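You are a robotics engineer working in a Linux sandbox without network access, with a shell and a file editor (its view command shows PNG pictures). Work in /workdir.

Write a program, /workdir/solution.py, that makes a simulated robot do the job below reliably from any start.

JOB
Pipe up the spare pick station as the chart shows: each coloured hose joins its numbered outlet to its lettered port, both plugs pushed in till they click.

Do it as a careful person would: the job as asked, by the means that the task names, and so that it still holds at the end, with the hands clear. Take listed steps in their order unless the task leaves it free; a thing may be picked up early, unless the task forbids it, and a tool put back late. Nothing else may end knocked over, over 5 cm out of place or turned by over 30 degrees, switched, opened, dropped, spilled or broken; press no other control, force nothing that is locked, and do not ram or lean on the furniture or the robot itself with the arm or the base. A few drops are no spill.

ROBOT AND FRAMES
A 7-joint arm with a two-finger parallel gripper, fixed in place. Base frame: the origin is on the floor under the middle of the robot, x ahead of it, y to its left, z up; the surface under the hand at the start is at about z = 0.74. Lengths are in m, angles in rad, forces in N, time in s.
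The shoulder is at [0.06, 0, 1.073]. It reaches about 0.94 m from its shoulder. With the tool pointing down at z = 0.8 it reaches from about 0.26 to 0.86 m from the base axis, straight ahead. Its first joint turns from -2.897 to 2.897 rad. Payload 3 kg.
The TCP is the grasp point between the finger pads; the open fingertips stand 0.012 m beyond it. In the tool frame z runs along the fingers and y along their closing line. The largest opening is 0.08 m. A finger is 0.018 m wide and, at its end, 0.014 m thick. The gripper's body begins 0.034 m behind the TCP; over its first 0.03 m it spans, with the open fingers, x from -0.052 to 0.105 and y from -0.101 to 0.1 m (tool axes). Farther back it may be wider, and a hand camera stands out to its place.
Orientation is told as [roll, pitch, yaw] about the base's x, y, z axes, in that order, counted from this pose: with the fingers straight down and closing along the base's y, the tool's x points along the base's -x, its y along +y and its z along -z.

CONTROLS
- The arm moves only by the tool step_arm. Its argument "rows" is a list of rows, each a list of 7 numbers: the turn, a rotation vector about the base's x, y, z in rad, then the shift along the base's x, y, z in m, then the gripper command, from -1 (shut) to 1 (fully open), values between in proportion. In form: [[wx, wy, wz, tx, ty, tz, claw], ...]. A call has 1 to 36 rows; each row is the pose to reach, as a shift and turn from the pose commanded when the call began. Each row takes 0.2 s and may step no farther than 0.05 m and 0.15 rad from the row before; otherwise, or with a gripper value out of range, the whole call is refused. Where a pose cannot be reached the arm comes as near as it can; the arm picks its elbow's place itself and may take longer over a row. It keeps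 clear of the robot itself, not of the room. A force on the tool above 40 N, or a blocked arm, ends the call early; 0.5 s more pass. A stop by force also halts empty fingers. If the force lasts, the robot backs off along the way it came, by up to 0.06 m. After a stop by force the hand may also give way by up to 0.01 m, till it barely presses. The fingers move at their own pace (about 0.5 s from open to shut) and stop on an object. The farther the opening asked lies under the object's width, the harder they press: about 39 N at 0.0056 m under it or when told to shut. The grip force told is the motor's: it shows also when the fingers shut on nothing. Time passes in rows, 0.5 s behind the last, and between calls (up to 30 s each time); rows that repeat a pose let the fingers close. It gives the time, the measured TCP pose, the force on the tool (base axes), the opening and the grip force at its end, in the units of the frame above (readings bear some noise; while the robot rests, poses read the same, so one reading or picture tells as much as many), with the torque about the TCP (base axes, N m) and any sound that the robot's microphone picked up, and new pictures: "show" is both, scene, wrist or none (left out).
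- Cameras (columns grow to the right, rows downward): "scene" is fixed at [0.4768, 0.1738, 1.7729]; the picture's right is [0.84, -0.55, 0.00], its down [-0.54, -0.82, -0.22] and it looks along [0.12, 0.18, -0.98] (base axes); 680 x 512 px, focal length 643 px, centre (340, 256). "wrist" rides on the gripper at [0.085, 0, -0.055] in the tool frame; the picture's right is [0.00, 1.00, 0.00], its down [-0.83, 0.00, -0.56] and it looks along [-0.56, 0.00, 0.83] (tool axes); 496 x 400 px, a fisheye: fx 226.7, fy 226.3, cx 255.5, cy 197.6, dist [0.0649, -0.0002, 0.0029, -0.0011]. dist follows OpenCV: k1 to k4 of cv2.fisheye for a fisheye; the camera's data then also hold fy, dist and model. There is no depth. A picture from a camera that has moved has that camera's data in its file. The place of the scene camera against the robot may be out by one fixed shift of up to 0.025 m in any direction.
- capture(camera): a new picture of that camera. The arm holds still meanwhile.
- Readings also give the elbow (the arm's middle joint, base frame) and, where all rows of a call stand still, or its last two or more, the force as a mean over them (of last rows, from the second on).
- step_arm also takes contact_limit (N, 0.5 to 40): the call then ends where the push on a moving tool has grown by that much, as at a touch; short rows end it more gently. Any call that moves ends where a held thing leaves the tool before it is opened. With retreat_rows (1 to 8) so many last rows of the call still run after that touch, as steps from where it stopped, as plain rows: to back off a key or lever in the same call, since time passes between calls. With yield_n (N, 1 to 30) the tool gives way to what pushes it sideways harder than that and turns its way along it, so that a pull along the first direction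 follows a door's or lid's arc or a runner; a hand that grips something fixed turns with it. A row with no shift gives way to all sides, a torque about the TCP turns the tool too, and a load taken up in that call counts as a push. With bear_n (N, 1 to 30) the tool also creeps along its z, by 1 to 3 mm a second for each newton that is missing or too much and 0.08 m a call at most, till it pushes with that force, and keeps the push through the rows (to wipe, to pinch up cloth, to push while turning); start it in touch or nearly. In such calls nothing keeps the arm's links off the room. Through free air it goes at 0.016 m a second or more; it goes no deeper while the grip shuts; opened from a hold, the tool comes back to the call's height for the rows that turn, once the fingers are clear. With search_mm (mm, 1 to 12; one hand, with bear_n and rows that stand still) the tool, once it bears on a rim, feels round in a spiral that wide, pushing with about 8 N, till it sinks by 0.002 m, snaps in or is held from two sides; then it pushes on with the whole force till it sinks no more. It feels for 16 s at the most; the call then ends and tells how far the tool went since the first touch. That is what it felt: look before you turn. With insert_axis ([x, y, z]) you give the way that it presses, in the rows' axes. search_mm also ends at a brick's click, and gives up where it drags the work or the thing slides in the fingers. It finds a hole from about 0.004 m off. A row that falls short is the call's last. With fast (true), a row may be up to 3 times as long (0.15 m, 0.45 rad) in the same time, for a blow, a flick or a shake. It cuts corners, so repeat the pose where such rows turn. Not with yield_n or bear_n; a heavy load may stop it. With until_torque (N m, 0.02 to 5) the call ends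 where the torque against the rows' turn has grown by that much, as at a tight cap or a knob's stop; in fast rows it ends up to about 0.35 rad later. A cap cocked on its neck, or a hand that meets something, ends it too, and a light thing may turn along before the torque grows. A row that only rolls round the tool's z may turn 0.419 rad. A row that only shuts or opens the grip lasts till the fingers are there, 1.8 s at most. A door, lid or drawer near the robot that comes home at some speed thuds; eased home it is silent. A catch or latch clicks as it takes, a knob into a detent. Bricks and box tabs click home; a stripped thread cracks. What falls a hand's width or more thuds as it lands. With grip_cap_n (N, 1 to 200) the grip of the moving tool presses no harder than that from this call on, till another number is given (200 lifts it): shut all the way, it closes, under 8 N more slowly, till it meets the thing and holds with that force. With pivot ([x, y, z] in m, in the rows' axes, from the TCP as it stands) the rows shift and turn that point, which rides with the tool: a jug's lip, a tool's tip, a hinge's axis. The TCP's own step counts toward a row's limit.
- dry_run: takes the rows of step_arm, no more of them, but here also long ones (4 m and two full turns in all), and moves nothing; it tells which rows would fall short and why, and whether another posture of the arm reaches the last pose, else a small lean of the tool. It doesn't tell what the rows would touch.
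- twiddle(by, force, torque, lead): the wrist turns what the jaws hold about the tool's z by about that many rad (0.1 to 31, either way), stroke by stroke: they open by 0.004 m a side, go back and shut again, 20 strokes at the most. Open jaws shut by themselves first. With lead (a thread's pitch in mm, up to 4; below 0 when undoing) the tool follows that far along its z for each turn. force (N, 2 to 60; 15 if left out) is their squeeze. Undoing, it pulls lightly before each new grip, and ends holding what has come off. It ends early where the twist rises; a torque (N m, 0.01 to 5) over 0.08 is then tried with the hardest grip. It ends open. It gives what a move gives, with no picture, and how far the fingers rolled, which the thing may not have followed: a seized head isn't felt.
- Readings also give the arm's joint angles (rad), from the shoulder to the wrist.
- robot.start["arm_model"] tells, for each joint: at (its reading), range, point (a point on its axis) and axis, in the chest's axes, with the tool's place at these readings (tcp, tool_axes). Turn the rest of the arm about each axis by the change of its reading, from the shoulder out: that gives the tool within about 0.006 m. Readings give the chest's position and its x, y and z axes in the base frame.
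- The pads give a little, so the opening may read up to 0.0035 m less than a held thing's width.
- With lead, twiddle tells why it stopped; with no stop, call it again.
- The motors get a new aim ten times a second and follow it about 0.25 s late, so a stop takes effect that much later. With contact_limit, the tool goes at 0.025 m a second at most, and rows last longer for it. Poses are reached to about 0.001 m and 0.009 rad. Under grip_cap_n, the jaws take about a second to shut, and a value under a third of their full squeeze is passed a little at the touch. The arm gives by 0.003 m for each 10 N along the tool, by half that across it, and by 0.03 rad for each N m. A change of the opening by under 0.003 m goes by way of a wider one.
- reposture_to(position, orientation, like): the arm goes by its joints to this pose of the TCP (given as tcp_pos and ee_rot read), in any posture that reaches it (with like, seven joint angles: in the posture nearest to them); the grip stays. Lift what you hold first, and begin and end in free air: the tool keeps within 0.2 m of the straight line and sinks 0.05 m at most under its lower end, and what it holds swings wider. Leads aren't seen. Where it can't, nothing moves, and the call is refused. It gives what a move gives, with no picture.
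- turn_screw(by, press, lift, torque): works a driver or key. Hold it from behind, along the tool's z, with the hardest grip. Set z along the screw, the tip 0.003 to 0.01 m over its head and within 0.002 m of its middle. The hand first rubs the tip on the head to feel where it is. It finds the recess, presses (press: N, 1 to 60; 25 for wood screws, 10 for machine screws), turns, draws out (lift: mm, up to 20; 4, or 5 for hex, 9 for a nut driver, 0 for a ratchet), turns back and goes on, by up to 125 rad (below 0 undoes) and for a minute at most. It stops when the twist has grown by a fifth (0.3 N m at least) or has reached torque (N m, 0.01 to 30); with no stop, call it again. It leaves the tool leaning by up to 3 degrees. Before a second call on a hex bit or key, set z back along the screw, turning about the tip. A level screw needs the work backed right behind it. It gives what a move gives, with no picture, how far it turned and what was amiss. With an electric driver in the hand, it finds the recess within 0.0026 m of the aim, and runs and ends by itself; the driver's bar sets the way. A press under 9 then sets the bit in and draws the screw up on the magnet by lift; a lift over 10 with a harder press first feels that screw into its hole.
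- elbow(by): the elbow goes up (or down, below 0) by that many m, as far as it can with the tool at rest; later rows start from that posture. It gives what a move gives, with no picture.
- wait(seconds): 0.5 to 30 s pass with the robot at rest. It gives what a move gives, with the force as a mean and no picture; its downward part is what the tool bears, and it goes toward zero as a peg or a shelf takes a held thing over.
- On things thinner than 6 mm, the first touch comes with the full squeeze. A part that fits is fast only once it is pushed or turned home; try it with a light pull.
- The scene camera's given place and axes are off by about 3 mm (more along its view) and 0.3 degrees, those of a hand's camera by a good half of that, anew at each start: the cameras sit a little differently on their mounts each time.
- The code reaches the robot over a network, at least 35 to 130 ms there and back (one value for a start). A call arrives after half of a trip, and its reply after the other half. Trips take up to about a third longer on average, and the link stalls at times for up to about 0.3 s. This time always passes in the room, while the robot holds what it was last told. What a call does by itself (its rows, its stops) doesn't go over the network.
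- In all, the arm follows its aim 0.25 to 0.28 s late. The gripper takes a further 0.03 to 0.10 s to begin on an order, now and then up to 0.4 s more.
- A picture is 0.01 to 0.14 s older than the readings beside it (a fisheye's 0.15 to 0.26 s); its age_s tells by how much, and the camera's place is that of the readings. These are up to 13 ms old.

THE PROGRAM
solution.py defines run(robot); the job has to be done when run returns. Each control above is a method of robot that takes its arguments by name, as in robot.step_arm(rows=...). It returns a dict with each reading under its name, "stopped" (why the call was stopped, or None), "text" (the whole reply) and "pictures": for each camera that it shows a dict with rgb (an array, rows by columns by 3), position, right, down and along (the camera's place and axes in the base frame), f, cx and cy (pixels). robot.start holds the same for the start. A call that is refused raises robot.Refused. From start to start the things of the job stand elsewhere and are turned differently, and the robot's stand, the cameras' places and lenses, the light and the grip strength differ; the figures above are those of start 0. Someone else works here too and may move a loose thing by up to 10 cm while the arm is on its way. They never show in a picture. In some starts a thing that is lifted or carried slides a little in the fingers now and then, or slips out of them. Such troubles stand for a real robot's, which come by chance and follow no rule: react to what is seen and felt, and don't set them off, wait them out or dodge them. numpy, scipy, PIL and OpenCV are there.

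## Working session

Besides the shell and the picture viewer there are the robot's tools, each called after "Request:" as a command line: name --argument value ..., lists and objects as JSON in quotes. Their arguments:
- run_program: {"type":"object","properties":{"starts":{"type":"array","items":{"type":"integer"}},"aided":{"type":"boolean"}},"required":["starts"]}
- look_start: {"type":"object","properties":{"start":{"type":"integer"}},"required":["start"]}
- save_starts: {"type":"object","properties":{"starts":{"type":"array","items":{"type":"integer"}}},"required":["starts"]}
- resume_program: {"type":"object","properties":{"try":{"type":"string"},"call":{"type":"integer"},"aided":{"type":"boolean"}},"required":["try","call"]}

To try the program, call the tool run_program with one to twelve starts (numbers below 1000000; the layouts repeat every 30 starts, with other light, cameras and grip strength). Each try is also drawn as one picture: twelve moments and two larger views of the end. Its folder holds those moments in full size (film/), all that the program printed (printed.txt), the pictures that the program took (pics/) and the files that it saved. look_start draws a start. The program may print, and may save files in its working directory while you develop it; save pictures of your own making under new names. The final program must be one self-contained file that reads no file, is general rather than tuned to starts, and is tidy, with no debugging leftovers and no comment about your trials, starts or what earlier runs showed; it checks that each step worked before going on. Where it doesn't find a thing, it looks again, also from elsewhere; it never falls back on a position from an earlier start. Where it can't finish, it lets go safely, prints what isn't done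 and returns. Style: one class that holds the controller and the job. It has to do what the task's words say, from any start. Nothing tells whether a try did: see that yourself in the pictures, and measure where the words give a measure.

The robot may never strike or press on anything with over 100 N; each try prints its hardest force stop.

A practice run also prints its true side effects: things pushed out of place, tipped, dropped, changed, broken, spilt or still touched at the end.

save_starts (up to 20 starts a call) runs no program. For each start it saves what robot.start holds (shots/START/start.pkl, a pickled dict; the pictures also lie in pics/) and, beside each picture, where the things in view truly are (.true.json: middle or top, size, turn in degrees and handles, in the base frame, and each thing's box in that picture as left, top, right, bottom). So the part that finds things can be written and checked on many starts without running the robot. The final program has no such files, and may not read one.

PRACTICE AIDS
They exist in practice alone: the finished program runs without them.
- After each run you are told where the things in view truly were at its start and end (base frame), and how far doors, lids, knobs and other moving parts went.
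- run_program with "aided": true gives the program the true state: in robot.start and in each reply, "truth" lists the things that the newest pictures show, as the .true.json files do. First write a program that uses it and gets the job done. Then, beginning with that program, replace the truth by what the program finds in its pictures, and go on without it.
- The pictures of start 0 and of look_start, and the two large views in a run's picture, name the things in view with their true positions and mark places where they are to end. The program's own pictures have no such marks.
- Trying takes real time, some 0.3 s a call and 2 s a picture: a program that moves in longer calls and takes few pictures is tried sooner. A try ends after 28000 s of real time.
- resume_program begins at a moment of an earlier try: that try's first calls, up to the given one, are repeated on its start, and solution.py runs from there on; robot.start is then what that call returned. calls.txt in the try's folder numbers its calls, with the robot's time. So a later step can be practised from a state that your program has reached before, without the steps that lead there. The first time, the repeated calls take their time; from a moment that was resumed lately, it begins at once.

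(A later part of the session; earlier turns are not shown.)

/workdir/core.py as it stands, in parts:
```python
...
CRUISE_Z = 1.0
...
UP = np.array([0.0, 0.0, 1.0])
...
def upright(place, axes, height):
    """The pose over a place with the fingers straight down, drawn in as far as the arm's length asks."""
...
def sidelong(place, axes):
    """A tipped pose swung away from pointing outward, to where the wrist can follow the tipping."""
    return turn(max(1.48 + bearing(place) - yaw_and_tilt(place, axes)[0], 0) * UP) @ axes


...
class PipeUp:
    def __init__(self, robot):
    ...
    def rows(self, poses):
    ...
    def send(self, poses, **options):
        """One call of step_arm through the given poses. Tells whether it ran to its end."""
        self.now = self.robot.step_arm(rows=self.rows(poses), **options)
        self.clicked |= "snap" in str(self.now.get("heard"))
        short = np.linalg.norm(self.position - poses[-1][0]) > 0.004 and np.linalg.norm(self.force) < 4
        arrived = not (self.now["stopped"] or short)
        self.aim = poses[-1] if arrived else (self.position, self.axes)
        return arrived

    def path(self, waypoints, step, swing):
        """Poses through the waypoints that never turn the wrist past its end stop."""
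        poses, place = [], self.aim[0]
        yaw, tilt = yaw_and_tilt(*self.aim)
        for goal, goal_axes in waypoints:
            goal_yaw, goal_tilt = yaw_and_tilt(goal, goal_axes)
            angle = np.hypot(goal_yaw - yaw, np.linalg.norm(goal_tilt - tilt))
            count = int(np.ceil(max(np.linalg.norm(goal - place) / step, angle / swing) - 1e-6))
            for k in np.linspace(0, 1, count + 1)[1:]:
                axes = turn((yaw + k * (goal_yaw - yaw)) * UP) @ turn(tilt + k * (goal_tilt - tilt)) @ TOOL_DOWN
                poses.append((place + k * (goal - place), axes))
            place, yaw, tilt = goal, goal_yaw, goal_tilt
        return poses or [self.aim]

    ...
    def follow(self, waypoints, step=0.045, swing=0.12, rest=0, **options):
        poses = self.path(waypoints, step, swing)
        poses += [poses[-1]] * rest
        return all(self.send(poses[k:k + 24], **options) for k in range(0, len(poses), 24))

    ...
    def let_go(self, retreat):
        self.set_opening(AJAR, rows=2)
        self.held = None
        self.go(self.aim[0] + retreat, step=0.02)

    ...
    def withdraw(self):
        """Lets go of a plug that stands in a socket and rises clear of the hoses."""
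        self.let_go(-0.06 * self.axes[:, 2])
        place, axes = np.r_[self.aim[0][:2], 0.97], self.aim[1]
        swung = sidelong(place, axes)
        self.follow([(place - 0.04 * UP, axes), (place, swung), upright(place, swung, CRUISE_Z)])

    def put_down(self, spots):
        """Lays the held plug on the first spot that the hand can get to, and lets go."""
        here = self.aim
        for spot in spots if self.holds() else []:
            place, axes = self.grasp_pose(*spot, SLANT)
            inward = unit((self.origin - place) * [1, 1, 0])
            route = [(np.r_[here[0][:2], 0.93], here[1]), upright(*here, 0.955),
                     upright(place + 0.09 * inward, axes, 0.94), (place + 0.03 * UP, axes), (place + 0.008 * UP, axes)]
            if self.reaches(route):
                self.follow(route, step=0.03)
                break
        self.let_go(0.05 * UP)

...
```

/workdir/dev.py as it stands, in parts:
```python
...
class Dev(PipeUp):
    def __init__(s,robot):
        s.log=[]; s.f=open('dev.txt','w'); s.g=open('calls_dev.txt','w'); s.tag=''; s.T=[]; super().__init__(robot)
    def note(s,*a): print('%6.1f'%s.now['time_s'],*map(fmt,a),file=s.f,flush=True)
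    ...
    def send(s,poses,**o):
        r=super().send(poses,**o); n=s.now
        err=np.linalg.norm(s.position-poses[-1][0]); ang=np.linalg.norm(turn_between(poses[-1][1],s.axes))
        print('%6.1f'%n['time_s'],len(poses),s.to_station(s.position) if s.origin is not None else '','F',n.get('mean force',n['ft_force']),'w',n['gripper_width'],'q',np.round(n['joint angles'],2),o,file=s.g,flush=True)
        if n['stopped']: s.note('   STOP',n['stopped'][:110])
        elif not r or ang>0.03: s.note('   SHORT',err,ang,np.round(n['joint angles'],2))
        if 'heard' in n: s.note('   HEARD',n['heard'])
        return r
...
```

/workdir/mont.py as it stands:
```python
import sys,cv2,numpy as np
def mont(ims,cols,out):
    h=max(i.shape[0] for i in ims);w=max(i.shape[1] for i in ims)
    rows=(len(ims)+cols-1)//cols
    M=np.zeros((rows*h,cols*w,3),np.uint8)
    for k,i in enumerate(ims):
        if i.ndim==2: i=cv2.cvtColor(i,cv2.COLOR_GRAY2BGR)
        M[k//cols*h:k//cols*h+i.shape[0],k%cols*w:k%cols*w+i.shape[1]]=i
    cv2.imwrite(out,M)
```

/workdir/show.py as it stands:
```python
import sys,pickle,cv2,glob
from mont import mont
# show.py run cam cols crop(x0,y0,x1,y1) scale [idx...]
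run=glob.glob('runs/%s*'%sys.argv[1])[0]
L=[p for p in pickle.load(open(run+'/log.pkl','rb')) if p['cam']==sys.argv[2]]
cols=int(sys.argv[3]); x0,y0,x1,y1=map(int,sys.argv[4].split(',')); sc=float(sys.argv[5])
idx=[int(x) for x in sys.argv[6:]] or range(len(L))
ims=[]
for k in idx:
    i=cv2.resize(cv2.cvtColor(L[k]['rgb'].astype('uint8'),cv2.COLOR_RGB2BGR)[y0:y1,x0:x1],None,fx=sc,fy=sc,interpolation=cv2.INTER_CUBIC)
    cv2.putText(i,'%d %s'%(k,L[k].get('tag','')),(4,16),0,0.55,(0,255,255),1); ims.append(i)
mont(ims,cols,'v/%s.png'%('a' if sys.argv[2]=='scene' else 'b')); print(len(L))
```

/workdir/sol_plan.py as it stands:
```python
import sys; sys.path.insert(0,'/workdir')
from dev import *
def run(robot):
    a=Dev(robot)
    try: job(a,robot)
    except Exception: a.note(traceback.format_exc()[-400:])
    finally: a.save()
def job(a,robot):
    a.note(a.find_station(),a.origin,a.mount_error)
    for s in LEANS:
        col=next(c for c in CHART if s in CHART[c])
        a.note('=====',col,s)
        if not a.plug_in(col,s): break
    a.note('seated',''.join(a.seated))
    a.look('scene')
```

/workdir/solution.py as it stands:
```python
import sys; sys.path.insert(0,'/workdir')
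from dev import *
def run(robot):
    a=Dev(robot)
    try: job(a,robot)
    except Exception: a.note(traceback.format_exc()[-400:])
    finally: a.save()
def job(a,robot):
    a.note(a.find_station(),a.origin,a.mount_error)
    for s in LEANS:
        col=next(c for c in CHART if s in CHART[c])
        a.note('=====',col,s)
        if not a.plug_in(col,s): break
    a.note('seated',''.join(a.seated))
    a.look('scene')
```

Request:
run_program --starts '[21,0]' --aided true

```text
start 21: the program ran to its end; ended at 330 s after 193 calls; force stops 0; side effects: none; picture: runs/024_start21/film.png
truly, at the start (base frame, m): blue air hose middle [0.396, 0.422, 0.743]; blue hose plug middle [0.498, 0.52, 0.746], turned -43.0 degrees; blue hose plug middle [0.302, 0.316, 0.746], turned -43.0 degrees; red air hose middle [0.794, 0.11, 0.743]; red hose plug middle [0.916, 0.182, 0.746], turned -62.0 degrees; red hose plug middle [0.667, 0.048, 0.746], turned -62.0 degrees; green air hose middle [0.453, 0.492, 0.744]; green hose plug middle [0.548, 0.597, 0.746], turned -41.0 degrees; green hose plug middle [0.373, 0.377, 0.746], turned -33.0 degrees; yellow air hose middle [0.688, 0.128, 0.743]; yellow hose plug middle [0.763, 0.248, 0.746], turned -34.0 degrees; yellow hose plug middle [0.606, 0.013, 0.746], turned -34.0 degrees; black air hose middle [0.412, 0.516, 0.743]; black hose plug middle [0.512, 0.617, 0.746], turned -43.0 degrees; black hose plug middle [0.319, 0.409, 0.746], turned -43.0 degrees
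truly, at the end (base frame, m): blue air hose middle [0.448, 0.328, 0.875]; blue hose plug middle [0.423, 0.274, 0.806], turned -162.0 degrees; blue hose plug middle [0.49, 0.349, 0.809], turned 112.0 degrees; red air hose middle [0.456, 0.333, 0.872]; red hose plug middle [0.385, 0.313, 0.806], turned -140.0 degrees; red hose plug middle [0.518, 0.32, 0.808], turned 113.0 degrees; green air hose middle [0.407, 0.473, 0.743]; green hose plug middle [0.496, 0.58, 0.746], turned -46.0 degrees; green hose plug middle [0.35, 0.345, 0.746], turned -19.0 degrees; yellow air hose middle [0.688, 0.128, 0.743]; yellow hose plug middle [0.763, 0.248, 0.746], turned -34.0 degrees; yellow hose plug middle [0.606, 0.013, 0.746], turned -34.0 degrees; black air hose middle [0.406, 0.515, 0.743]; black hose plug middle [0.508, 0.613, 0.746], turned -48.0 degrees; black hose plug middle [0.317, 0.405, 0.746], turned -41.0 degrees; folded teal t-shirt middle [0.115, 0.748, 0.788], turned -45.0 degrees

start 0: the program ran to its end; ended at 392 s after 222 calls; force stops 0; side effects: none; picture: runs/024_start0/film.png
truly, at the start (base frame, m): blue air hose middle [0.406, 0.483, 0.745]; blue hose plug middle [0.499, 0.589, 0.746], turned -42.0 degrees; blue hose plug middle [0.332, 0.363, 0.746], turned -29.0 degrees; red air hose middle [0.821, 0.116, 0.743]; red hose plug middle [0.902, 0.232, 0.746], turned -37.0 degrees; red hose plug middle [0.733, 0.005, 0.746], turned -37.0 degrees; green air hose middle [0.384, 0.62, 0.743]; green hose plug middle [0.488, 0.716, 0.746], turned -45.0 degrees; green hose plug middle [0.287, 0.517, 0.746], turned -45.0 degrees; yellow air hose middle [0.749, 0.232, 0.743]; yellow hose plug middle [0.816, 0.357, 0.746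], turned -30.0 degrees; yellow hose plug middle [0.673, 0.112, 0.746], turned -30.0 degrees; black air hose middle [0.459, 0.516, 0.743]; black hose plug middle [0.593, 0.562, 0.746], turned -67.0 degrees; black hose plug middle [0.326, 0.466, 0.746], turned -71.0 degrees
truly, at the end (base frame, m): blue air hose middle [0.476, 0.417, 0.803]; blue hose plug middle [0.561, 0.419, 0.808], turned -67.0 degrees; blue hose plug middle [0.393, 0.484, 0.747], turned -157.0 degrees; red air hose middle [0.513, 0.401, 0.821]; red hose plug middle [0.493, 0.483, 0.751], turned -170.0 degrees; red hose plug middle [0.588, 0.391, 0.808], turned 108.0 degrees; green air hose middle [0.384, 0.62, 0.743]; green hose plug middle [0.488, 0.716, 0.746], turned -45.0 degrees; green hose plug middle [0.287, 0.517, 0.746], turned -45.0 degrees; yellow air hose middle [0.749, 0.232, 0.743]; yellow hose plug middle [0.673, 0.112, 0.746], turned -30.0 degrees; black air hose middle [0.461, 0.515, 0.743]; black hose plug middle [0.596, 0.56, 0.746], turned -64.0 degrees; black hose plug middle [0.327, 0.47, 0.746], turned -71.0 degrees; shipping label middle [1.078, 0.032, 0.815], turned -45.0 degrees; temperature logger middle [0.923, -0.018, 0.749], turned 35.0 degrees
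```

```bash
cd /workdir; cat > rep.sh <<'E'
#!/bin/bash
# rep.sh RUN [width] [from-pattern]
for d in /workdir/runs/$1*; do echo "== $d"; grep -v "it sank and\|HEARD snap" $d/dev.txt | sed 's/(1 is at the shoulder)//; s/; another posture.*//; s/  */ /g; s/\([0-9]\.[0-9][0-9][0-9]\)[0-9]/\1/g; s/| err.*| err/err/; s/ 0\./ ./g; s/\[0\./[./g; s/-0\./-./g' | awk -v p="${3:-.}" '$0~p{f=1} f' | cut -c1-${2:-150}; done
E
./rep.sh 024_start21 150 "= red 2"; ./rep.sh 024_start0
```

```text
== /workdir/runs/024_start21
 84.1 ===== red 2
 92.8 plugs red -.270 .030 ()
 101.5 plugs red .270 .030 (([.339 .228] [.28 .96]) ([ .259 -.039] [-.291 -.957]))
 110.0 measure red err [ 1.6 -.3 -1.8] yaw .9 z .744 pitch -2.8 lk .98
 110.0 gap .011 .495
 114.7 gauge red -.000 .856 true shift [-1.8 -.4 -1.4] w .010 tilt 90
 114.7 lean 45
 127.7 carry True ([-.225 .061 .754])
 127.7 gauge red -.000 .384 true shift [-.8 .2 -2. ] w .010 tilt 8
 142.6 press 4/-.2[-1 -3 10] 4/-.2[ 0 -1 10] 4/2.6[-1 -2 4] 8/4.7[-2 -4 8] 11/5.7[-1 -4 13] 14/8.8[-1 -2 14] 18/10.5[-1 -3 17]snap
 142.6 pull 7.710 .000 None
 143.6 insert 2 -.001 .000 .010
 148.4 ===== red A
 157.3 plugs red -.270 .030 (([-.226 .059] [-.692 .722]))
 160.8 measure red err [ 1.8 -.1 -3.2] yaw -47.6 z .750 pitch -22.3 lk .97
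 160.8 gap .019 1.454
 160.8 shift [-.249 .065] [-.998 .07 ] 90.000 True 3 .031 .613
 186.0 plugs red -.270 .030 (([-.25 .064] [-.939 .343]))
 189.4 measure red err [ 1.5 -.3 -4.1] yaw -18.4 z .750 pitch -25.1 lk .96
 189.4 gap .043 .000
 194.0 gauge red -.001 .604 true shift [-2.7 .3 .7] w .010 tilt 67
 194.0 lean 320
 205.8 carry True ([-.039 .05 .809])
 205.8 gauge red -.000 .379 true shift [-1.8 -.3 .9] w .010 tilt 2
 213.3 press 4/3.3[-1 0 3] 8/5.1[0 1 6] 11/6.8[-1 -1 13] 14/10.6[ 1 0 12]snap
 213.3 pull 6.140 .000 None
 214.3 insert A .000 .000 .010
 219.9 ===== blue B
 227.1 plugs blue -.270 .030 (([-.287 -.016] [-.993 -.121]))
 230.3 measure blue err [ 1.6 -.3 -1.5] yaw -10.9 z .747 pitch -14.8 lk .98
 230.3 gap .033 .000
 234.7 gauge blue -.000 .779 true shift [-2.7 -.1 -.9] w .010 tilt 78
 234.7 lean 315
 245.0 carry True ([-.079 .051 .81 ])
 245.0 gauge blue -.000 .444 true shift [-1.5 .3 . ] w .010 tilt 3
 252.5 press 4/2.8[-1 0 4] 8/5.0[-1 -2 8] 11/6.4[-3 -2 14] 14/10.4[-2 1 12]snap
 252.5 pull 7.900 .000 None
 253.5 insert B .000 .000 .010
 259.0 ===== green E
 262.1 plugs green .270 .030 ()
 273.1 plugs green -.270 .030 (([-.24 .219] [.01 1. ]))
 287.5 measure green err [ 1.8 .1 -1.8] yaw -.2 z .744 pitch -1.8 lk .95
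 287.5 gap .000 1.649
 297.4 plugs green .220 -.070 ()
 306.1 plugs green -.220 -.070 (([-.178 -.047] [ .474 -.88 ]))
 314.8 measure green err [ .8 -.5 -2.7] yaw .1 z .743 pitch -.7 lk .96
 314.8 gap -.006 1.836
 320.5 plugs green .300 .120 ()
 329.2 plugs green -.300 .120 ()
 329.2 seated 12AB
== /workdir/runs/024_start0
 16.3 83 [.581 .327 . ] [-.002 .001 -. -. .001 -.001]
 16.3 ===== blue 1
 25.1 plugs blue -.270 .030 (([-.244 .124] [-.06 .998]) ([-.203 -.15 ] [ .271 -.962]))
 32.0 SHORT .004 .002 [ .96 .27 .1 2.34 -.04 .79 .03]
 33.4 measure blue err [ 1.5 -.7 -.6] yaw .5 z .745 pitch -3.6 lk .96
 33.4 gap -.005 1.745
 33.4 shift [-.245 -.1 ] [ .574 -.819] 90.000 False 3 .036 .182
 35.7 SHORT .005 .003 [ .86 .31 .06 2.53 -.06 .3 -.11]
 44.2 plugs blue -.270 .030 (([-.244 .124] [-.052 .999]) ([-.203 -.15 ] [ .281 -.96 ]))
 52.6 measure blue err [ 1.2 -.6 -.7] yaw .2 z .745 pitch -1.7 lk .97
 52.6 gap -.005 1.766
 52.6 shift [-.245 -.1 ] [ .574 -.819] 90.000 False 3 .036 .182
 59.7 SHORT .004 .007 [ .82 .5 .14 2.33 -.2 .33 -.25]
 67.8 SHORT .004 .006 [.87 .36 .09 1.79 .09 .97 1.7 ]
 67.8 plugs blue -.270 .030 (([-.24 .135] [.622 .783]) ([-.251 -.109] [ .432 -.902]))
 77.8 SHORT .004 .008 [ .52 .72 .42 1.74 -.77 .66 -1.83]
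 79.2 measure blue err [.6 .2 .5] yaw -.2 z .746 pitch .8 lk .96
 79.2 gap .010 .472
 84.0 gauge blue -.000 .673 true shift [-.2 -.5 .1] w .010 tilt 90
 84.0 lean 45
 90.3 carry True ([-.243 -.017 .754])
 90.3 gauge blue -.000 .451 true shift [ .2 -.6 -.2] w .010 tilt 1
 99.1 press 4/2.7[ 0 -2 4] 8/4.7[2 0 6] 11/6.1[-1 1 11] 14/7.4[ 0 -2 14] 18/11.4[-1 0 13]snap
 99.1 pull 7.990 .000 None
 100.1 insert 1 .000 .000 .011
 102.3 SHORT .041 .003 [ .41 1.42 .51 .44 -.06 1.95 -2.47]
 105.2 ===== red 2
 116.6 plugs red -.270 .030 ()
 125.3 plugs red .270 .030 (([.294 .157] [-.153 .988]) ([ .334 -.12 ] [ .15 -.989]))
 132.4 measure red err [ 1.5 -1.4 -1.4] yaw .6 z .744 pitch -3.2 lk .97
 132.4 gap .009 .574
 137.5 gauge red -.000 .843 true shift [-2.2 . .1] w .010 tilt 91
 137.5 lean 45
 143.0 SHORT .004 .000 [ .56 .16 -.15 1.56 .02 1.43 -1.48]
 143.0 carry False ()
 152.6 SHORT .004 .008 [.75 .89 .03 1.61 1.04 .96 .82]
 156.5 plugs red -.270 .030 (([-.244 .071] [-.92 -.392]))
 160.0 SHORT .004 .003 [ 1. .58 -.15 1.83 .44 .86 .95]
 160.0 measure red err [ 2.7 .5 -.4] yaw -.5 z .745 pitch -1.1 lk .98
 160.0 gap .004 .847
 164.8 gauge red -.001 .867 true shift [-2.4 -.6 .1] w .010 tilt 89
 164.8 lean 45
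 175.8 SHORT .004 .004 [ .38 1.07 .36 .88 .08 1.78 -2.5 ]
 175.8 carry False ([-.224 .083 .754])
 191.2 plugs red -.270 .030 (([-.262 .043] [.208 .978]))
 202.5 SHORT .004 .004 [ .65 .5 .22 2.09 -.54 .35 -2.4 ]
 204.7 measure red err [ .8 -.1 -.6] yaw -2.3 z .746 pitch -10.1 lk .97
 204.7 gap .024 .747
 210.4 gauge red -.000 .658 true shift [-1.2 . -.4] w .009 tilt 84
 214.0 gauge red .000 .674 true shift [ .2 -.1 -.5] w .010 tilt 84
 214.0 lean 45
 220.8 SHORT .004 .002 [ .4 1.27 .32 .58 .1 1.96 -2.53]
 220.8 carry False ([-.19 .025 .752])
 237.1 SHORT .004 .004 [.78 .78 .02 1.68 1.07 .93 .9 ]
 238.6 plugs red -.270 .030 (([-.227 .067] [-.899 .437]) ([-.187 .027] [-.118 -.993]))
 246.0 measure red err [ 2.8 -.6 .5] yaw .2 z .746 pitch -3.3 lk .97
 246.0 gap -.021 3.132
 255.1 measure red err [ 1.2 .7 -.1] yaw -2.3 z .747 pitch -10.6 lk .98
 255.1 gap .015 .504
 259.7 gauge red -.000 .708 true shift [-.9 .6 . ] w .010 tilt 85
 259.7 lean 45
 270.8 SHORT .004 .003 [ .54 .77 .39 1.23 -.08 1.36 -2.26]
 270.8 carry False ([-.224 .069 .768])
 282.5 SHORT .004 .006 [.68 .89 .12 1.64 .98 .9 .83]
 285.3 plugs red -.270 .030 (([-.248 .063] [-.995 .099]) ([-.209 .057] [ .209 -.978]))
 289.0 measure red err [ .8 1. -1.5] yaw -9.3 z .746 pitch -14.1 lk .98
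 289.0 gap .022 .435
 293.4 gauge red -.000 .771 true shift [-1.3 .3 .6] w .010 tilt 81
 293.4 lean 45
 307.3 carry True ([-.169 .051 .754])
 307.3 gauge red -.000 .485 true shift [-.1 -. 1.7] w .009 tilt 8
 318.1 press 4/2.5[-2 2 2] 8/4.9[-1 -1 7] 11/5.4[-3 -1 12] 14/6.3[-1 -2 16] 18/7.3[ 0 -1 21] 20/7.8[ 0 -2 23]
 318.1 pull 8.380 .000 None
 319.0 insert 2 .000 .000 .006
 324.1 shove .005 .030 [-.177 .021 9.68 ] .002
 325.2 shove .007 .029 [-.085 .17 13.79 ] .002
 326.4 shove .010 .029 [-.297 .608 15.6 ] .002
 327.6 shove .012 .025 [ 1.548 .899 15.33 ] .002
 331.5 SHORT .041 .008 [ .4 1.37 .41 .45 .01 2. -2.51]
 332.5 SHORT .080 .764 [ .38 1.26 .44 .49 .02 2.06 -2.47]
 332.5 ===== red A
 343.0 plugs red -.270 .030 (([-.17 .047] [-.739 .674]))
 346.7 measure red err [-.2 .4 -1.2] yaw -18.9 z .751 pitch -28.3 lk .98
 346.7 gap -.001 1.418
 356.0 plugs red .270 .030 ()
 364.7 plugs red -.220 -.070 ()
 373.5 plugs red .220 -.070 ()
 382.3 plugs red -.300 .120 ()
 391.1 plugs red .300 .120 ()
 391.1 seated 12
```

```bash
cd /workdir
python - <<'E'
s=open('core.py').read()
a=s.index('        self.now = self.robot.step_arm(rows=self.rows(poses), **options)'); b=s.index('    def path(')
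s=s[:a]+'''        self.step(poses, **options)
        self.aim = poses[-1]
        if not self.now["stopped"] and self.lags():
            self.step([self.aim])
        arrived = not (self.now["stopped"] or self.lags())
        if not arrived:
            self.aim = (self.position, self.axes)
        return arrived

    def step(self, poses, **options):
        self.now = self.robot.step_arm(rows=self.rows(poses), **options)
        self.clicked |= "snap" in str(self.now.get("heard"))

    def lags(self):
        """Whether the tool is off its aim though nothing pushes on it."""
        return np.linalg.norm(self.position - self.aim[0]) > 0.004 and np.linalg.norm(self.force) < 4

'''+s[b:]
a=s.index('        self.let_go(-0.06 * self.axes[:, 2])'); b=s.index('    def put_down(')
s=s[:a]+'''        self.let_go(-0.035 * self.axes[:, 2])
        place, axes = np.r_[self.aim[0][:2], 0.97], self.aim[1]
        swung = sidelong(place, axes)
        rise = [(place - 0.10 * UP, axes)] if np.allclose(swung, axes) else [(place - 0.04 * UP, axes), (place, swung)]
        self.follow([*rise, upright(place, swung, CRUISE_Z)])

'''+s[b:]
open('core.py','w').write(s)
d=open('dev.py').read()
d=d.replace("s.note('   SHORT',err,ang,np.round(n['joint angles'],2))","s.note('   SHORT',err,ang,np.round(n['joint angles'],2),[k for k in n if k not in s.keys])")
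d=d.replace("s.T=[]; super().__init__(robot)","s.T=[]; s.keys=set(robot.start)|{'mean force','truth'}; super().__init__(robot)")
open('dev.py','w').write(d)
E
sed "s/for s in LEANS:/for s in 'E3D45C':/" sol_plan.py > solution.py
```

```text
(no output)
```

Request:
run_program --starts '[0,12,8]' --aided true

```text
start 0: the program ran to its end; ended at 230 s after 153 calls; force stops 2, the hardest at 40 N; side effects: none; picture: runs/025_start0/film.png
truly, at the start (base frame, m): blue air hose middle [0.406, 0.483, 0.745]; blue hose plug middle [0.499, 0.589, 0.746], turned -42.0 degrees; blue hose plug middle [0.332, 0.363, 0.746], turned -29.0 degrees; red air hose middle [0.821, 0.116, 0.743]; red hose plug middle [0.902, 0.232, 0.746], turned -37.0 degrees; red hose plug middle [0.733, 0.005, 0.746], turned -37.0 degrees; green air hose middle [0.384, 0.62, 0.743]; green hose plug middle [0.488, 0.716, 0.746], turned -45.0 degrees; green hose plug middle [0.287, 0.517, 0.746], turned -45.0 degrees; yellow air hose middle [0.749, 0.232, 0.743]; yellow hose plug middle [0.816, 0.357, 0.746], turned -30.0 degrees; yellow hose plug middle [0.673, 0.112, 0.746], turned -30.0 degrees; black air hose middle [0.459, 0.516, 0.743]; black hose plug middle [0.593, 0.562, 0.746], turned -67.0 degrees; black hose plug middle [0.326, 0.466, 0.746], turned -71.0 degrees
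truly, at the end (base frame, m): blue air hose middle [0.406, 0.483, 0.745]; blue hose plug middle [0.499, 0.589, 0.746], turned -40.0 degrees; blue hose plug middle [0.332, 0.363, 0.746], turned -29.0 degrees; red air hose middle [0.818, 0.118, 0.743]; red hose plug middle [0.902, 0.232, 0.746], turned -37.0 degrees; red hose plug middle [0.725, 0.012, 0.746], turned -37.0 degrees; green air hose middle [0.67, 0.221, 0.787]; green hose plug middle [0.702, 0.124, 0.746], turned -7.0 degrees; green hose plug middle [0.624, 0.214, 0.802], turned 8.0 degrees; yellow air hose middle [0.752, 0.237, 0.743]; yellow hose plug middle [0.818, 0.363, 0.746], turned -30.0 degrees; yellow hose plug middle [0.684, 0.113, 0.746], turned -24.0 degrees; black air hose middle [0.459, 0.516, 0.743]; black hose plug middle [0.593, 0.562, 0.746], turned -67.0 degrees; black hose plug middle [0.326, 0.466, 0.746], turned -71.0 degrees; control box middle [0.859, -0.081, 0.765], turned -48.0 degrees

start 12: the program ran to its end; ended at 244 s after 160 calls; force stops 7, the hardest at 44 N; side effects: none; picture: runs/025_start12/film.png
truly, at the start (base frame, m): blue air hose middle [0.255, 0.399, 0.743]; blue hose plug middle [0.358, 0.497, 0.746], turned -44.0 degrees; blue hose plug middle [0.159, 0.295, 0.746], turned -45.0 degrees; red air hose middle [0.69, 0.089, 0.743]; red hose plug middle [0.811, 0.163, 0.746], turned -61.0 degrees; red hose plug middle [0.564, 0.024, 0.746], turned -61.0 degrees; green air hose middle [0.255, 0.517, 0.743]; green hose plug middle [0.348, 0.624, 0.746], turned -39.0 degrees; green hose plug middle [0.169, 0.404, 0.746], turned -39.0 degrees; yellow air hose middle [0.591, 0.123, 0.743]; yellow hose plug middle [0.685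, 0.229, 0.746], turned -44.0 degrees; yellow hose plug middle [0.49, 0.024, 0.746], turned -44.0 degrees; black air hose middle [0.237, 0.439, 0.743]; black hose plug middle [0.333, 0.543, 0.746], turned -41.0 degrees; black hose plug middle [0.148, 0.329, 0.746], turned -41.0 degrees; piping chart middle [0.67, 0.463, 0.873], turned -44.0 degrees
truly, at the end (base frame, m): blue air hose middle [0.255, 0.399, 0.743]; blue hose plug middle [0.358, 0.497, 0.746], turned -44.0 degrees; blue hose plug middle [0.159, 0.295, 0.746], turned -45.0 degrees; red air hose middle [0.69, 0.089, 0.743]; red hose plug middle [0.811, 0.163, 0.746], turned -61.0 degrees; red hose plug middle [0.564, 0.024, 0.746], turned -61.0 degrees; green air hose middle [0.485, 0.119, 0.788]; green hose plug middle [0.501, 0.023, 0.746], turned -15.0 degrees; green hose plug middle [0.448, 0.109, 0.802], turned 9.0 degrees; yellow air hose middle [0.582, 0.122, 0.743]; yellow hose plug middle [0.68, 0.224, 0.746], turned -45.0 degrees; yellow hose plug middle [0.479, 0.025, 0.746], turned -43.0 degrees; black air hose middle [0.237, 0.439, 0.743]; black hose plug middle [0.333, 0.543, 0.746], turned -41.0 degrees; black hose plug middle [0.147, 0.329, 0.746], turned -42.0 degrees; control box middle [0.682, -0.187, 0.765], turned -48.0 degrees

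start 8: the program ran to its end; ended at 439 s after 294 calls; force stops 0; side effects: none; picture: runs/025_start8/film.png
truly, at the start (base frame, m): blue air hose middle [0.334, 0.316, 0.743]; blue hose plug middle [0.436, 0.415, 0.746], turned -44.0 degrees; blue hose plug middle [0.24, 0.211, 0.746], turned -44.0 degrees; red air hose middle [0.716, -0.065, 0.743]; red hose plug middle [0.796, 0.051, 0.746], turned -37.0 degrees; red hose plug middle [0.627, -0.176, 0.746], turned -37.0 degrees; green air hose middle [0.284, 0.419, 0.743]; green hose plug middle [0.397, 0.504, 0.746], turned -51.0 degrees; green hose plug middle [0.177, 0.326, 0.746], turned -51.0 degrees; yellow air hose middle [0.63, 0.035, 0.743]; yellow hose plug middle [0.721, 0.144, 0.746], turned -41.0 degrees; yellow hose plug middle [0.533, -0.068, 0.746], turned -41.0 degrees; black air hose middle [0.295, 0.366, 0.743]; black hose plug middle [0.403, 0.458, 0.746], turned -47.0 degrees; black hose plug middle [0.194, 0.267, 0.746], turned -48.0 degrees
truly, at the end (base frame, m): blue air hose middle [0.334, 0.316, 0.743]; blue hose plug middle [0.436, 0.415, 0.746], turned -44.0 degrees; blue hose plug middle [0.24, 0.211, 0.746], turned -44.0 degrees; red air hose middle [0.716, -0.065, 0.743]; red hose plug middle [0.796, 0.051, 0.746], turned -37.0 degrees; red hose plug middle [0.627, -0.176, 0.746], turned -37.0 degrees; green air hose middle [0.487, 0.116, 0.835]; green hose plug middle [0.511, 0.186, 0.808], turned 22.0 degrees; green hose plug middle [0.518, 0.038, 0.802], turned 8.0 degrees; yellow air hose middle [0.52, 0.121, 0.878]; yellow hose plug middle [0.54, 0.158, 0.808], turned -22.0 degrees; yellow hose plug middle [0.49, 0.066, 0.802], turned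 1.0 degrees; black air hose middle [0.572, 0.123, 0.805]; black hose plug middle [0.66, 0.175, 0.749], turned 153.0 degrees; black hose plug middle [0.568, 0.129, 0.808], turned 112.0 degrees; piping chart middle [0.693, 0.431, 0.873], turned -37.0 degrees
```

```bash
cd /workdir; ./rep.sh 025_start8 130| grep -v "^ *[0-9.]* \(pull\|lean\|measure\)\|()$"; ./rep.sh 025_start0 150 "lean" | head -32;  ./rep.sh 025_start12 150 "lean" | head -24
```

```text
== /workdir/runs/025_start8
 15.7 86 [.476 .151 . ] [ .001 .001 -.002 .006 -.003 -.003]
 15.7 ===== green E
 28.2 plugs green -.270 .030 (([-.307 .189] [.093 .996]) ([-.335 -.089] [-.083 -.997]))
 34.6 SHORT .004 .004 [.77 .09 .53 2.63 .17 .65 .46] (joints allow a turn about the tool's z of)
 36.0 gap -.013 2.457
 36.0 shift [-.245 -.1 ] [ .574 -.819] 90.000 False 3 .012 .182
 40.6 SHORT .004 .006 [ 1.05 .33 .04 2.79 -.51 .03 .92] (joints allow a turn about the tool's z of)
 62.3 plugs green -.270 .030 (([-.305 .191] [.084 .996]) ([-.334 -.087] [-.11 -.994]))
 70.2 SHORT .004 .003 [ .5 -.02 .53 2.78 .17 .63 .22] (joints allow a turn about the tool's z of)
 70.2 gap -.013 2.457
 70.2 shift [-.245 -.07 ] [ .574 -.819] 90.000 False 3 .012 .182
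 82.0 SHORT .005 .003 [ .25 -.09 .78 2.92 .21 .3 -.56] (joints allow a turn about the tool's z of)
 100.8 plugs green -.270 .030 (([-.306 .189] [.103 .995]) ([-.249 -.071] [ .541 -.841]))
 109.4 gap .010 .733
 114.3 gauge green -.000 .731 true shift [-.3 -.7 .3] w .010 tilt 89
 127.0 carry True ([ .198 -.054 .748])
 127.0 gauge green -.000 .503 true shift [-.3 .2 .7] w .010 tilt 1
 134.6 press 4/3.4[ 0 -1 4] 8/5.7[1 0 9] 11/7.0[-1 0 15] 14/11.3[-1 0 14]snap
 135.5 insert E .000 .000 .011
 140.6 ===== green 3
 143.8 plugs green .270 .030 (([ .192 -.054] [ .734 -.679]))
 149.5 gap -.009 2.113
 149.5 shift [ .313 -.104] [ .966 -.259] 90.000 False 3 .006 .541
 162.8 plugs green .270 .030 (([ .286 -.004] [ .992 -.13 ]))
 165.6 SHORT .004 .007 [-.28 .41 .13 2.22 -.64 .39 -1.81] (joints allow a turn about the tool's z of)
 167.0 gap .010 .733
 169.7 SHORT .005 .005 [ .31 .62 -.34 2.06 -1.56 .45 -.7 ] (joints allow a turn about the tool's z of)
 177.2 plugs green .270 .030 (([ .285 -.003] [ .992 -.126]))
 180.7 gap .010 .831
 186.0 gauge green -.001 .686 true shift [-.9 .3 .3] w .010 tilt 91
 192.6 carry True ([ .11 -.05 .802])
 192.6 gauge green .000 .412 true shift [-.6 .6 .7] w .010 tilt 2
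 201.3 press 4/3.0[-1 -1 3] 8/5.4[-2 -1 6] 11/6.8[-3 -2 11] 14/10.2[-2 -3 13] 18/11.7[-1 -2 13]snap
 202.3 insert 3 .000 .000 .011
 206.5 ===== yellow D
 209.5 plugs yellow .270 .030 (([ .195 -.112] [ .092 -.996]) ([.177 .168] [-.032 .999]))
 216.5 gap -.005 1.709
 216.5 shift [ .275 -.1 ] [-. -1.] 90.000 False 3 .006 .182
 232.5 plugs yellow .270 .030 (([.182 .154] [-.532 .847]) ([ .273 -.102] [ .045 -.999]))
 239.4 gap .010 .504
 244.3 gauge yellow -.001 .865 true shift [-1.8 .3 .3] w .010 tilt 91
 252.4 carry True ([ .207 -.001 .753])
 252.4 gauge yellow -.000 .514 true shift [-.4 .2 .2] w .010 tilt 2
 259.9 press 4/2.1[2 4 3] 8/5.2[2 5 6] 11/7.1[-3 3 15] 14/10.6[-1 2 12]snap
 260.8 insert D .000 .000 .010
 265.9 ===== yellow 4
 271.6 plugs yellow .270 .030 (([.234 .013] [ .913 -.408]))
 274.2 SHORT .004 .009 [ .2 .34 -.19 2.31 -.42 .45 -1.53] (joints allow a turn about the tool's z of)
 275.7 gap .003 .905
 277.9 SHORT .005 .005 [ .5 .61 -.45 2.1 -.7 .46 -1.13] (joints allow a turn about the tool's z of)
 281.7 plugs yellow .270 .030 (([.236 .013] [ .914 -.406]))
 285.1 gap .005 .725
 289.5 gauge yellow -.000 .760 true shift [.4 .1 1.5] w .010 tilt 91
 296.6 carry True ([ .07 -.05 .802])
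 296.6 gauge yellow -.000 .385 true shift [-.2 -.2 2.3] w .009 tilt 16
 321.4 press 4/0.5[ 0 -2 6] 8/0.8[ 0 -3 16] 4/0.3[-1 -5 11] 4/1.5[-1 -2 7] 8/1.7[-2 -4 15] 4/0.5[ 2 -1 9] 4/2.7[ 0 -1 3] 8/4.2[-1 
 322.3 insert 4 -.003 .000 .009
 328.0 shove .005 .026 [-.492 -.992 7.89 ] .007
 329.1 shove .007 .024 [-.394 -.694 10.65 ] .007
 330.3 shove .010 .023 [ .338 -1.731 15.89 ] .007
 331.4 shove .012 .020 [ .281 -1.703 14.03 ] .007
 336.8 ===== black 5
 348.5 plugs black -.270 .030 (([-.268 .163] [.081 .997]) ([-.281 -.116] [-.04 -.999]))
 355.5 gap .010 .182
 360.3 gauge black -.001 .742 true shift [-2. .2 .3] w .010 tilt 90
 373.9 carry True ([.193 .129 .752])
 373.9 gauge black -.000 .729 true shift [-.5 .4 .4] w .010 tilt 1
 382.8 press 4/3.2[-1 -1 2] 8/5.3[1 0 5] 11/7.1[-1 0 12] 14/10.4[-1 -1 13] 18/12.2[ 0 -2 15]snap
 383.8 insert 5 .000 .000 .012
 388.4 ===== black C
 439.0 seated E3D45
== /workdir/runs/025_start0
 74.5 lean 300
 87.9 carry True ()
 87.9 gauge green -.001 .410 true shift [-1.6 .3 .4] w .010 tilt 2
 96.7 press 4/2.1[2 4 3] 8/4.4[0 2 4] 11/5.5[0 0 9] 14/7.0[-2 -4 15] 18/11.0[-1 -1 12]snap
 96.7 pull 7.080 .000 None
 97.6 insert E .000 .000 .011
 103.8 ===== green 3
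 106.3 plugs green .270 .030 (([ .22 -.058] [ .622 -.783]))
 112.4 measure green err [ 1.4 -.9 -1. ] yaw .8 z .745 pitch .4 lk .95
 112.4 gap -.007 1.948
 112.4 shift [ .315 -.003] [.974 .225] 90.000 False 3 .025 .864
 119.1 SHORT .008 .012 [ .35 .78 -.15 1.78 .19 .59 -1.43] (joints allow a turn about the tool's z of)
 121.3 SHORT .006 .011 [ .36 .63 -.17 1.81 .15 .72 -1.4 ] (joints allow a turn about the tool's z of)
 125.5 plugs green .270 .030 (([ .222 -.059] [ .585 -.811]))
 131.5 measure green err [ 1.4 -1.2 -.5] yaw -.6 z .745 pitch 1.4 lk .96
 131.5 gap -.007 1.950
 131.5 shift [ .315 -.003] [.974 .225] 90.000 False 3 .022 .864
 135.6 STOP stopped in row 1: the force on the tool passed its limit at 40 N (the readings are from after the stop); the c
 142.0 plugs green .270 .030 (([ .224 -.059] [ .609 -.793]))
 148.1 measure green err [ 1.6 -1. -.3] yaw .0 z .745 pitch 1.4 lk .96
 148.1 gap -.007 1.950
 148.1 shift [ .315 -.003] [.974 .225] 90.000 False 3 .024 .864
 154.9 SHORT .009 .009 [ .16 .77 .04 1.77 -.06 .59 -1.23] (joints allow a turn about the tool's z of stops so far)
 157.1 SHORT .010 .009 [ .14 .62 .06 1.82 -.05 .7 -1.24] (joints allow a turn about the tool's z of stops so far)
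 161.2 plugs green .270 .030 (([ .225 -.059] [ .635 -.772]))
 167.3 measure green err [ 1.5 -.5 -1. ] yaw -.0 z .745 pitch -1.1 lk .96
 167.3 gap -.006 1.867
 167.3 shift [ .315 -.003] [.974 .225] 90.000 False 3 .025 .864
 174.1 SHORT .008 .008 [ .07 .79 .13 1.76 -.17 .6 -1.15] (joints allow a turn about the tool's z of stops so far)
 176.3 SHORT .007 .009 [ .04 .63 .16 1.81 -.14 .72 -1.17] (joints allow a turn about the tool's z of stops so far)
 180.5 plugs green .270 .030 (([ .226 -.059] [ .638 -.77 ]))
== /workdir/runs/025_start12
 85.2 lean 300
 98.8 carry True ()
 98.8 gauge green -.000 .554 true shift [. .3 .9] w .010 tilt 1
 107.8 press 4/3.4[ 1 -2 1] 8/5.5[-2 -4 6] 11/6.7[-2 -3 11] 14/9.9[-2 -2 12] 18/11.7[-1 -1 15]snap
 107.8 pull 6.360 .000 None
 108.8 insert E .000 .000 .011
 114.2 ===== green 3
 117.0 plugs green .270 .030 (([ .212 -.062] [ .724 -.689]))
 123.0 measure green err [-.4 -.6 .4] yaw 2.0 z .746 pitch -11.6 lk .96
 123.0 gap -.002 1.500
 123.0 shift [ .313 -.104] [ .966 -.259] 90.000 False 3 .022 .242
 127.1 STOP stopped in row 1: the force on the tool passed its limit at 40 N (the readings are from after the stop); the c
 133.3 plugs green .270 .030 (([ .211 -.064] [ .695 -.719]))
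 139.2 measure green err [.4 .1 .5] yaw 3.1 z .746 pitch -6.9 lk .95
 139.2 gap -.007 1.950
 139.2 shift [ .313 -.104] [ .966 -.259] 90.000 False 3 .021 .242
 143.2 STOP stopped in row 1: the force on the tool passed its limit at 44 N (the readings are from after the stop); the c
 153.3 plugs green .270 .030 (([ .21 -.066] [ .67 -.743]))
 159.2 measure green err [ .4 -.2 1.3] yaw 1.6 z .747 pitch -5.3 lk .96
 159.2 gap -.008 2.000
 159.2 shift [ .313 -.104] [ .966 -.259] 90.000 False 3 .020 .242
 163.4 STOP stopped in row 1: the force on the tool passed its limit at 40 N (the readings are from after the stop); the c
 169.8 plugs green .270 .030 (([ .21 -.067] [ .67 -.743]))
```

```bash
cd /workdir && awk '$1>110 && $1<140' runs/025_start0/calls_dev.txt | cut -c1-130; awk '$1>122 && $1<131' runs/025_start12/calls_dev.txt | cut -c1-130;  awk '$1>30 && $1<44' runs/025_start8/calls_dev.txt | cut -c1-130; python - <<'E'
import pickle
L=pickle.load(open('/workdir/runs/025_start12/log.pkl','rb'))
print([(k,p['tag']) for k,p in enumerate([p for p in L if p['cam']=='wrist'])])
E
```

```text
 110.9 18 [ 0.17  -0.085  0.845] F [-0.5, 1.6, -0.1] w 0.0191 q [ 0.65  0.56 -0.37  1.94 -0.06  0.78 -1.09] {}
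 112.4 4 [ 0.255 -0.016  0.842] F [-0.9, 0.3, 0.1] w 0.0191 q [ 0.49  0.83 -0.31  1.45 -0.01  0.98 -1.19] {}
 114.0 3 [ 0.219 -0.06   0.795] F [-0.4, -0.1, -0.2] w 0.0191 q [ 0.37  0.7  -0.18  1.82  0.18  0.64 -1.42] {}
 115.5 5 [ 0.22  -0.058  0.763] F [-3.7, 1.2, 13.8] w 0.0196 q [ 0.36  0.78 -0.16  1.78  0.19  0.61 -1.42] {}
 116.7 3 [ 0.222 -0.056  0.763] F [1.17, 2.41, 13.15] w 0.0001 q [ 0.35  0.78 -0.15  1.78  0.2   0.59 -1.43] {}
 119.1 2 [ 0.222 -0.056  0.764] F [0.64, 0.38, 2.47] w 0.0191 q [ 0.35  0.78 -0.15  1.78  0.19  0.59 -1.43] {}
 121.3 4 [ 0.223 -0.057  0.837] F [0.03, 0.28, -0.1] w 0.0191 q [ 0.36  0.63 -0.17  1.81  0.15  0.72 -1.4 ] {}
 125.5 18 [0.264 0.029 0.971] F [0.6, -0.3, 0.0] w 0.0191 q [ 0.49  0.62 -0.26  1.53 -0.35  0.81 -1.85] {}
 130.1 18 [ 0.172 -0.084  0.847] F [0.0, -0.1, 0.5] w 0.0191 q [ 0.51  0.54 -0.22  1.92 -0.16  0.81 -0.99] {}
 131.5 4 [ 0.261 -0.02   0.846] F [0.8, 0.5, -0.7] w 0.0191 q [ 0.41  0.82 -0.22  1.44 -0.09  1.   -1.12] {}
 133.1 3 [ 0.221 -0.063  0.797] F [-0.2, 0.5, -0.2] w 0.0191 q [ 0.26  0.69 -0.07  1.82  0.07  0.63 -1.3 ] {}
 134.8 5 [ 0.22  -0.061  0.763] F [-4.9, -1.2, 14.9] w 0.0195 q [ 0.26  0.77 -0.06  1.79  0.07  0.59 -1.3 ] {}
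 135.6 3 [ 0.221 -0.06   0.764] F [-4.22, -0.88, 16.02] w 0.0002 q [ 0.26  0.76 -0.06  1.79  0.07  0.6  -1.3 ] {}
 136.5 2 [ 0.221 -0.06   0.763] F [-0.1, -0.16, 1.64] w 0.0191 q [ 0.26  0.77 -0.06  1.79  0.07  0.59 -1.3 ] {}
 137.9 4 [ 0.22  -0.061  0.843] F [0.6, 0.0, 0.5] w 0.0191 q [ 0.26  0.6  -0.06  1.83  0.05  0.71 -1.29] {}
 123.0 4 [ 0.243 -0.016  0.842] F [0.2, 1.0, 0.7] w 0.0192 q [-0.12  0.31  0.22  2.32 -0.59  0.61 -1.  ] {}
 124.6 3 [ 0.213 -0.061  0.797] F [0.2, 0.2, 0.6] w 0.0192 q [-0.33  0.34  0.32  2.52 -0.35  0.31 -1.23] {}
 126.2 5 [ 0.212 -0.061  0.763] F [-5.1, -1.0, 16.8] w 0.0199 q [-0.26  0.44  0.24  2.49 -0.42  0.25 -1.17] {}
 127.1 3 [ 0.211 -0.062  0.763] F [-6.6, -0.93, 18.38] w 0.0147 q [-0.26  0.44  0.25  2.49 -0.42  0.26 -1.17] {}
 128.1 2 [ 0.212 -0.061  0.762] F [0.05, -0.02, 0.74] w 0.019 q [-0.26  0.44  0.25  2.49 -0.42  0.26 -1.17] {}
 129.5 4 [ 0.211 -0.062  0.843] F [-0.2, 0.1, 0.1] w 0.019 q [-0.41  0.19  0.44  2.55 -0.19  0.44 -1.34] {}
  34.6 23 [-0.393 -0.077  0.846] F [-0.15, -0.07, 0.15] w 0.0193 q [0.77 0.09 0.53 2.63 0.17 0.65 0.46] {}
  36.0 4 [-0.28  -0.083  0.844] F [-0.6, -0.5, -0.7] w 0.0193 q [ 0.63 -0.02  0.42  2.77  0.17  0.64  0.21] {}
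  38.3 3 [-0.335 -0.086  0.795] F [0.1, -0.4, 0.0] w 0.0193 q [ 0.85  0.16  0.29  2.85 -0.33  0.15  0.78] {}
  40.6 5 [-0.332 -0.084  0.754] F [-0.05, 0.03, -0.05] w 0.0193 q [ 1.05  0.33  0.04  2.79 -0.51  0.03  0.92] {}
  41.6 2 [-0.332 -0.084  0.754] F [0.17, -0.19, -0.13] w 0.0193 q [ 1.05  0.33  0.04  2.79 -0.51  0.03  0.92] {}
  42.9 4 [-0.331 -0.084  0.834] F [-0.1, -0.3, 0.0] w 0.0193 q [ 0.7  -0.01  0.51  2.88  0.02  0.27  0.51] {}
[(0, 'look_at 4'), (1, 'look_at 7'), (2, 'look_at 11'), (3, 'look_at 13'), (4, 'look_at 17'), (5, 'survey 20'), (6, 'survey 32'), (7, 'measure 38'), (8, 'measure 39'), (9, 'survey 60'), (10, 'survey 73'), (11, 'measure 79'), (12, 'measure 80'), (13, 'gauge 85'), (14, 'gauge 99'), (15, 'survey 117'), (16, 'measure 122'), (17, 'measure 123'), (18, 'survey 133'), (19, 'measure 138'), (20, 'measure 139'), (21, 'survey 153'), (22, 'measure 158'), (23, 'measure 159'), (24, 'survey 170'), (25, 'measure 174'), (26, 'measure 176'), (27, 'survey 190'), (28, 'measure 194'), (29, 'measure 196'), (30, 'survey 212'), (31, 'measure 216'), (32, 'measure 218'), (33, 'survey 231'), (34, 'measure 236'), (35, 'measure 237')]
```

```bash
cd /workdir && python show.py 025_start12 wrist 2 40,0,470,400 1.4 15 16 17 14
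```

```text
36
```

View /workdir/v/b.png

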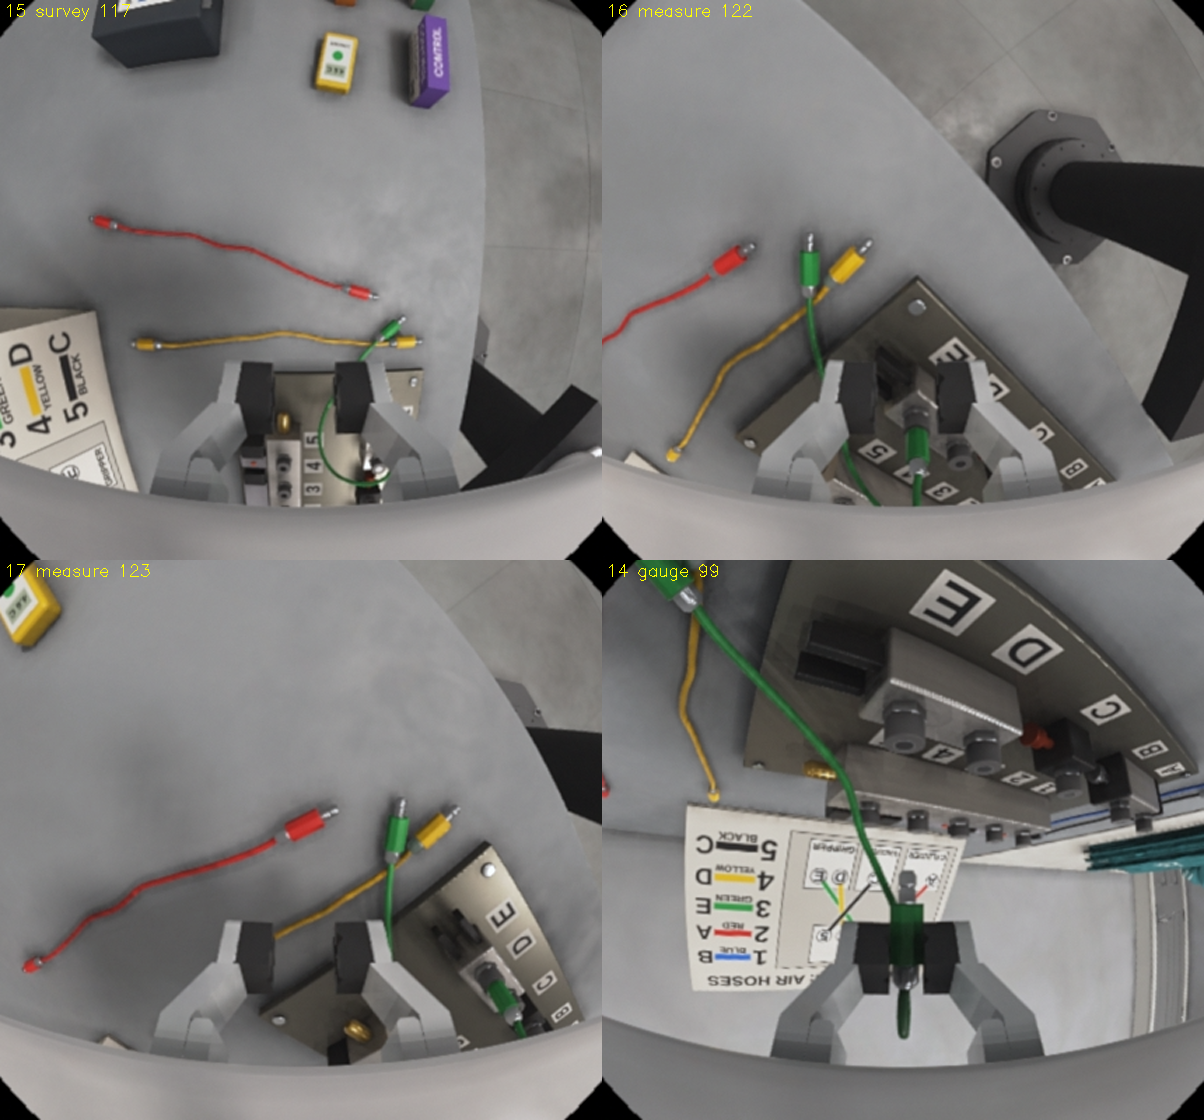

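```bash
cd /workdir && python - <<'E'
import pickle
L=pickle.load(open('/workdir/runs/025_start8/log.pkl','rb'))
print([(k,p['tag']) for k,p in enumerate([p for p in L if p['cam']=='wrist'])][-12:])
E
python show.py 025_start8 wrist 3 40,0,470,400 1 -9 -8 -7 -6 -4 -2; awk '$1>360 && $1<390' runs/025_start8/calls_dev.txt | cut -c1-120 | head -4
```

```text
[(46, 'survey 340'), (47, 'survey 348'), (48, 'measure 354'), (49, 'measure 356'), (50, 'gauge 360'), (51, 'gauge 374'), (52, 'survey 396'), (53, 'survey 404'), (54, 'survey 413'), (55, 'survey 422'), (56, 'survey 430'), (57, 'survey 439')]
58
 360.3 3 [-0.279 -0.108  0.755] F [-0.24, -1.06, 5.01] w 0.0103 q [0.86 0.48 0.13 2.42 0.15 1.03 0.13] {}
 365.9 24 [-0.024 -0.061  1.19 ] F [-0.7, 0.2, -0.7] w 0.0104 q [ 0.96 -0.66 -0.47  2.31 -0.29  1.44 -1.05] {}
 371.4 24 [0.297 0.023 0.968] F [0.7, 0.2, -0.2] w 0.0104 q [ 0.65  0.72 -0.93  1.57  0.53  1.35 -3.52] {}
 373.9 10 [0.088 0.057 0.872] F [-0.5, 0.4, -0.2] w 0.0104 q [ 0.78  0.85 -0.75  1.57  0.54  1.75 -3.29] {}
```

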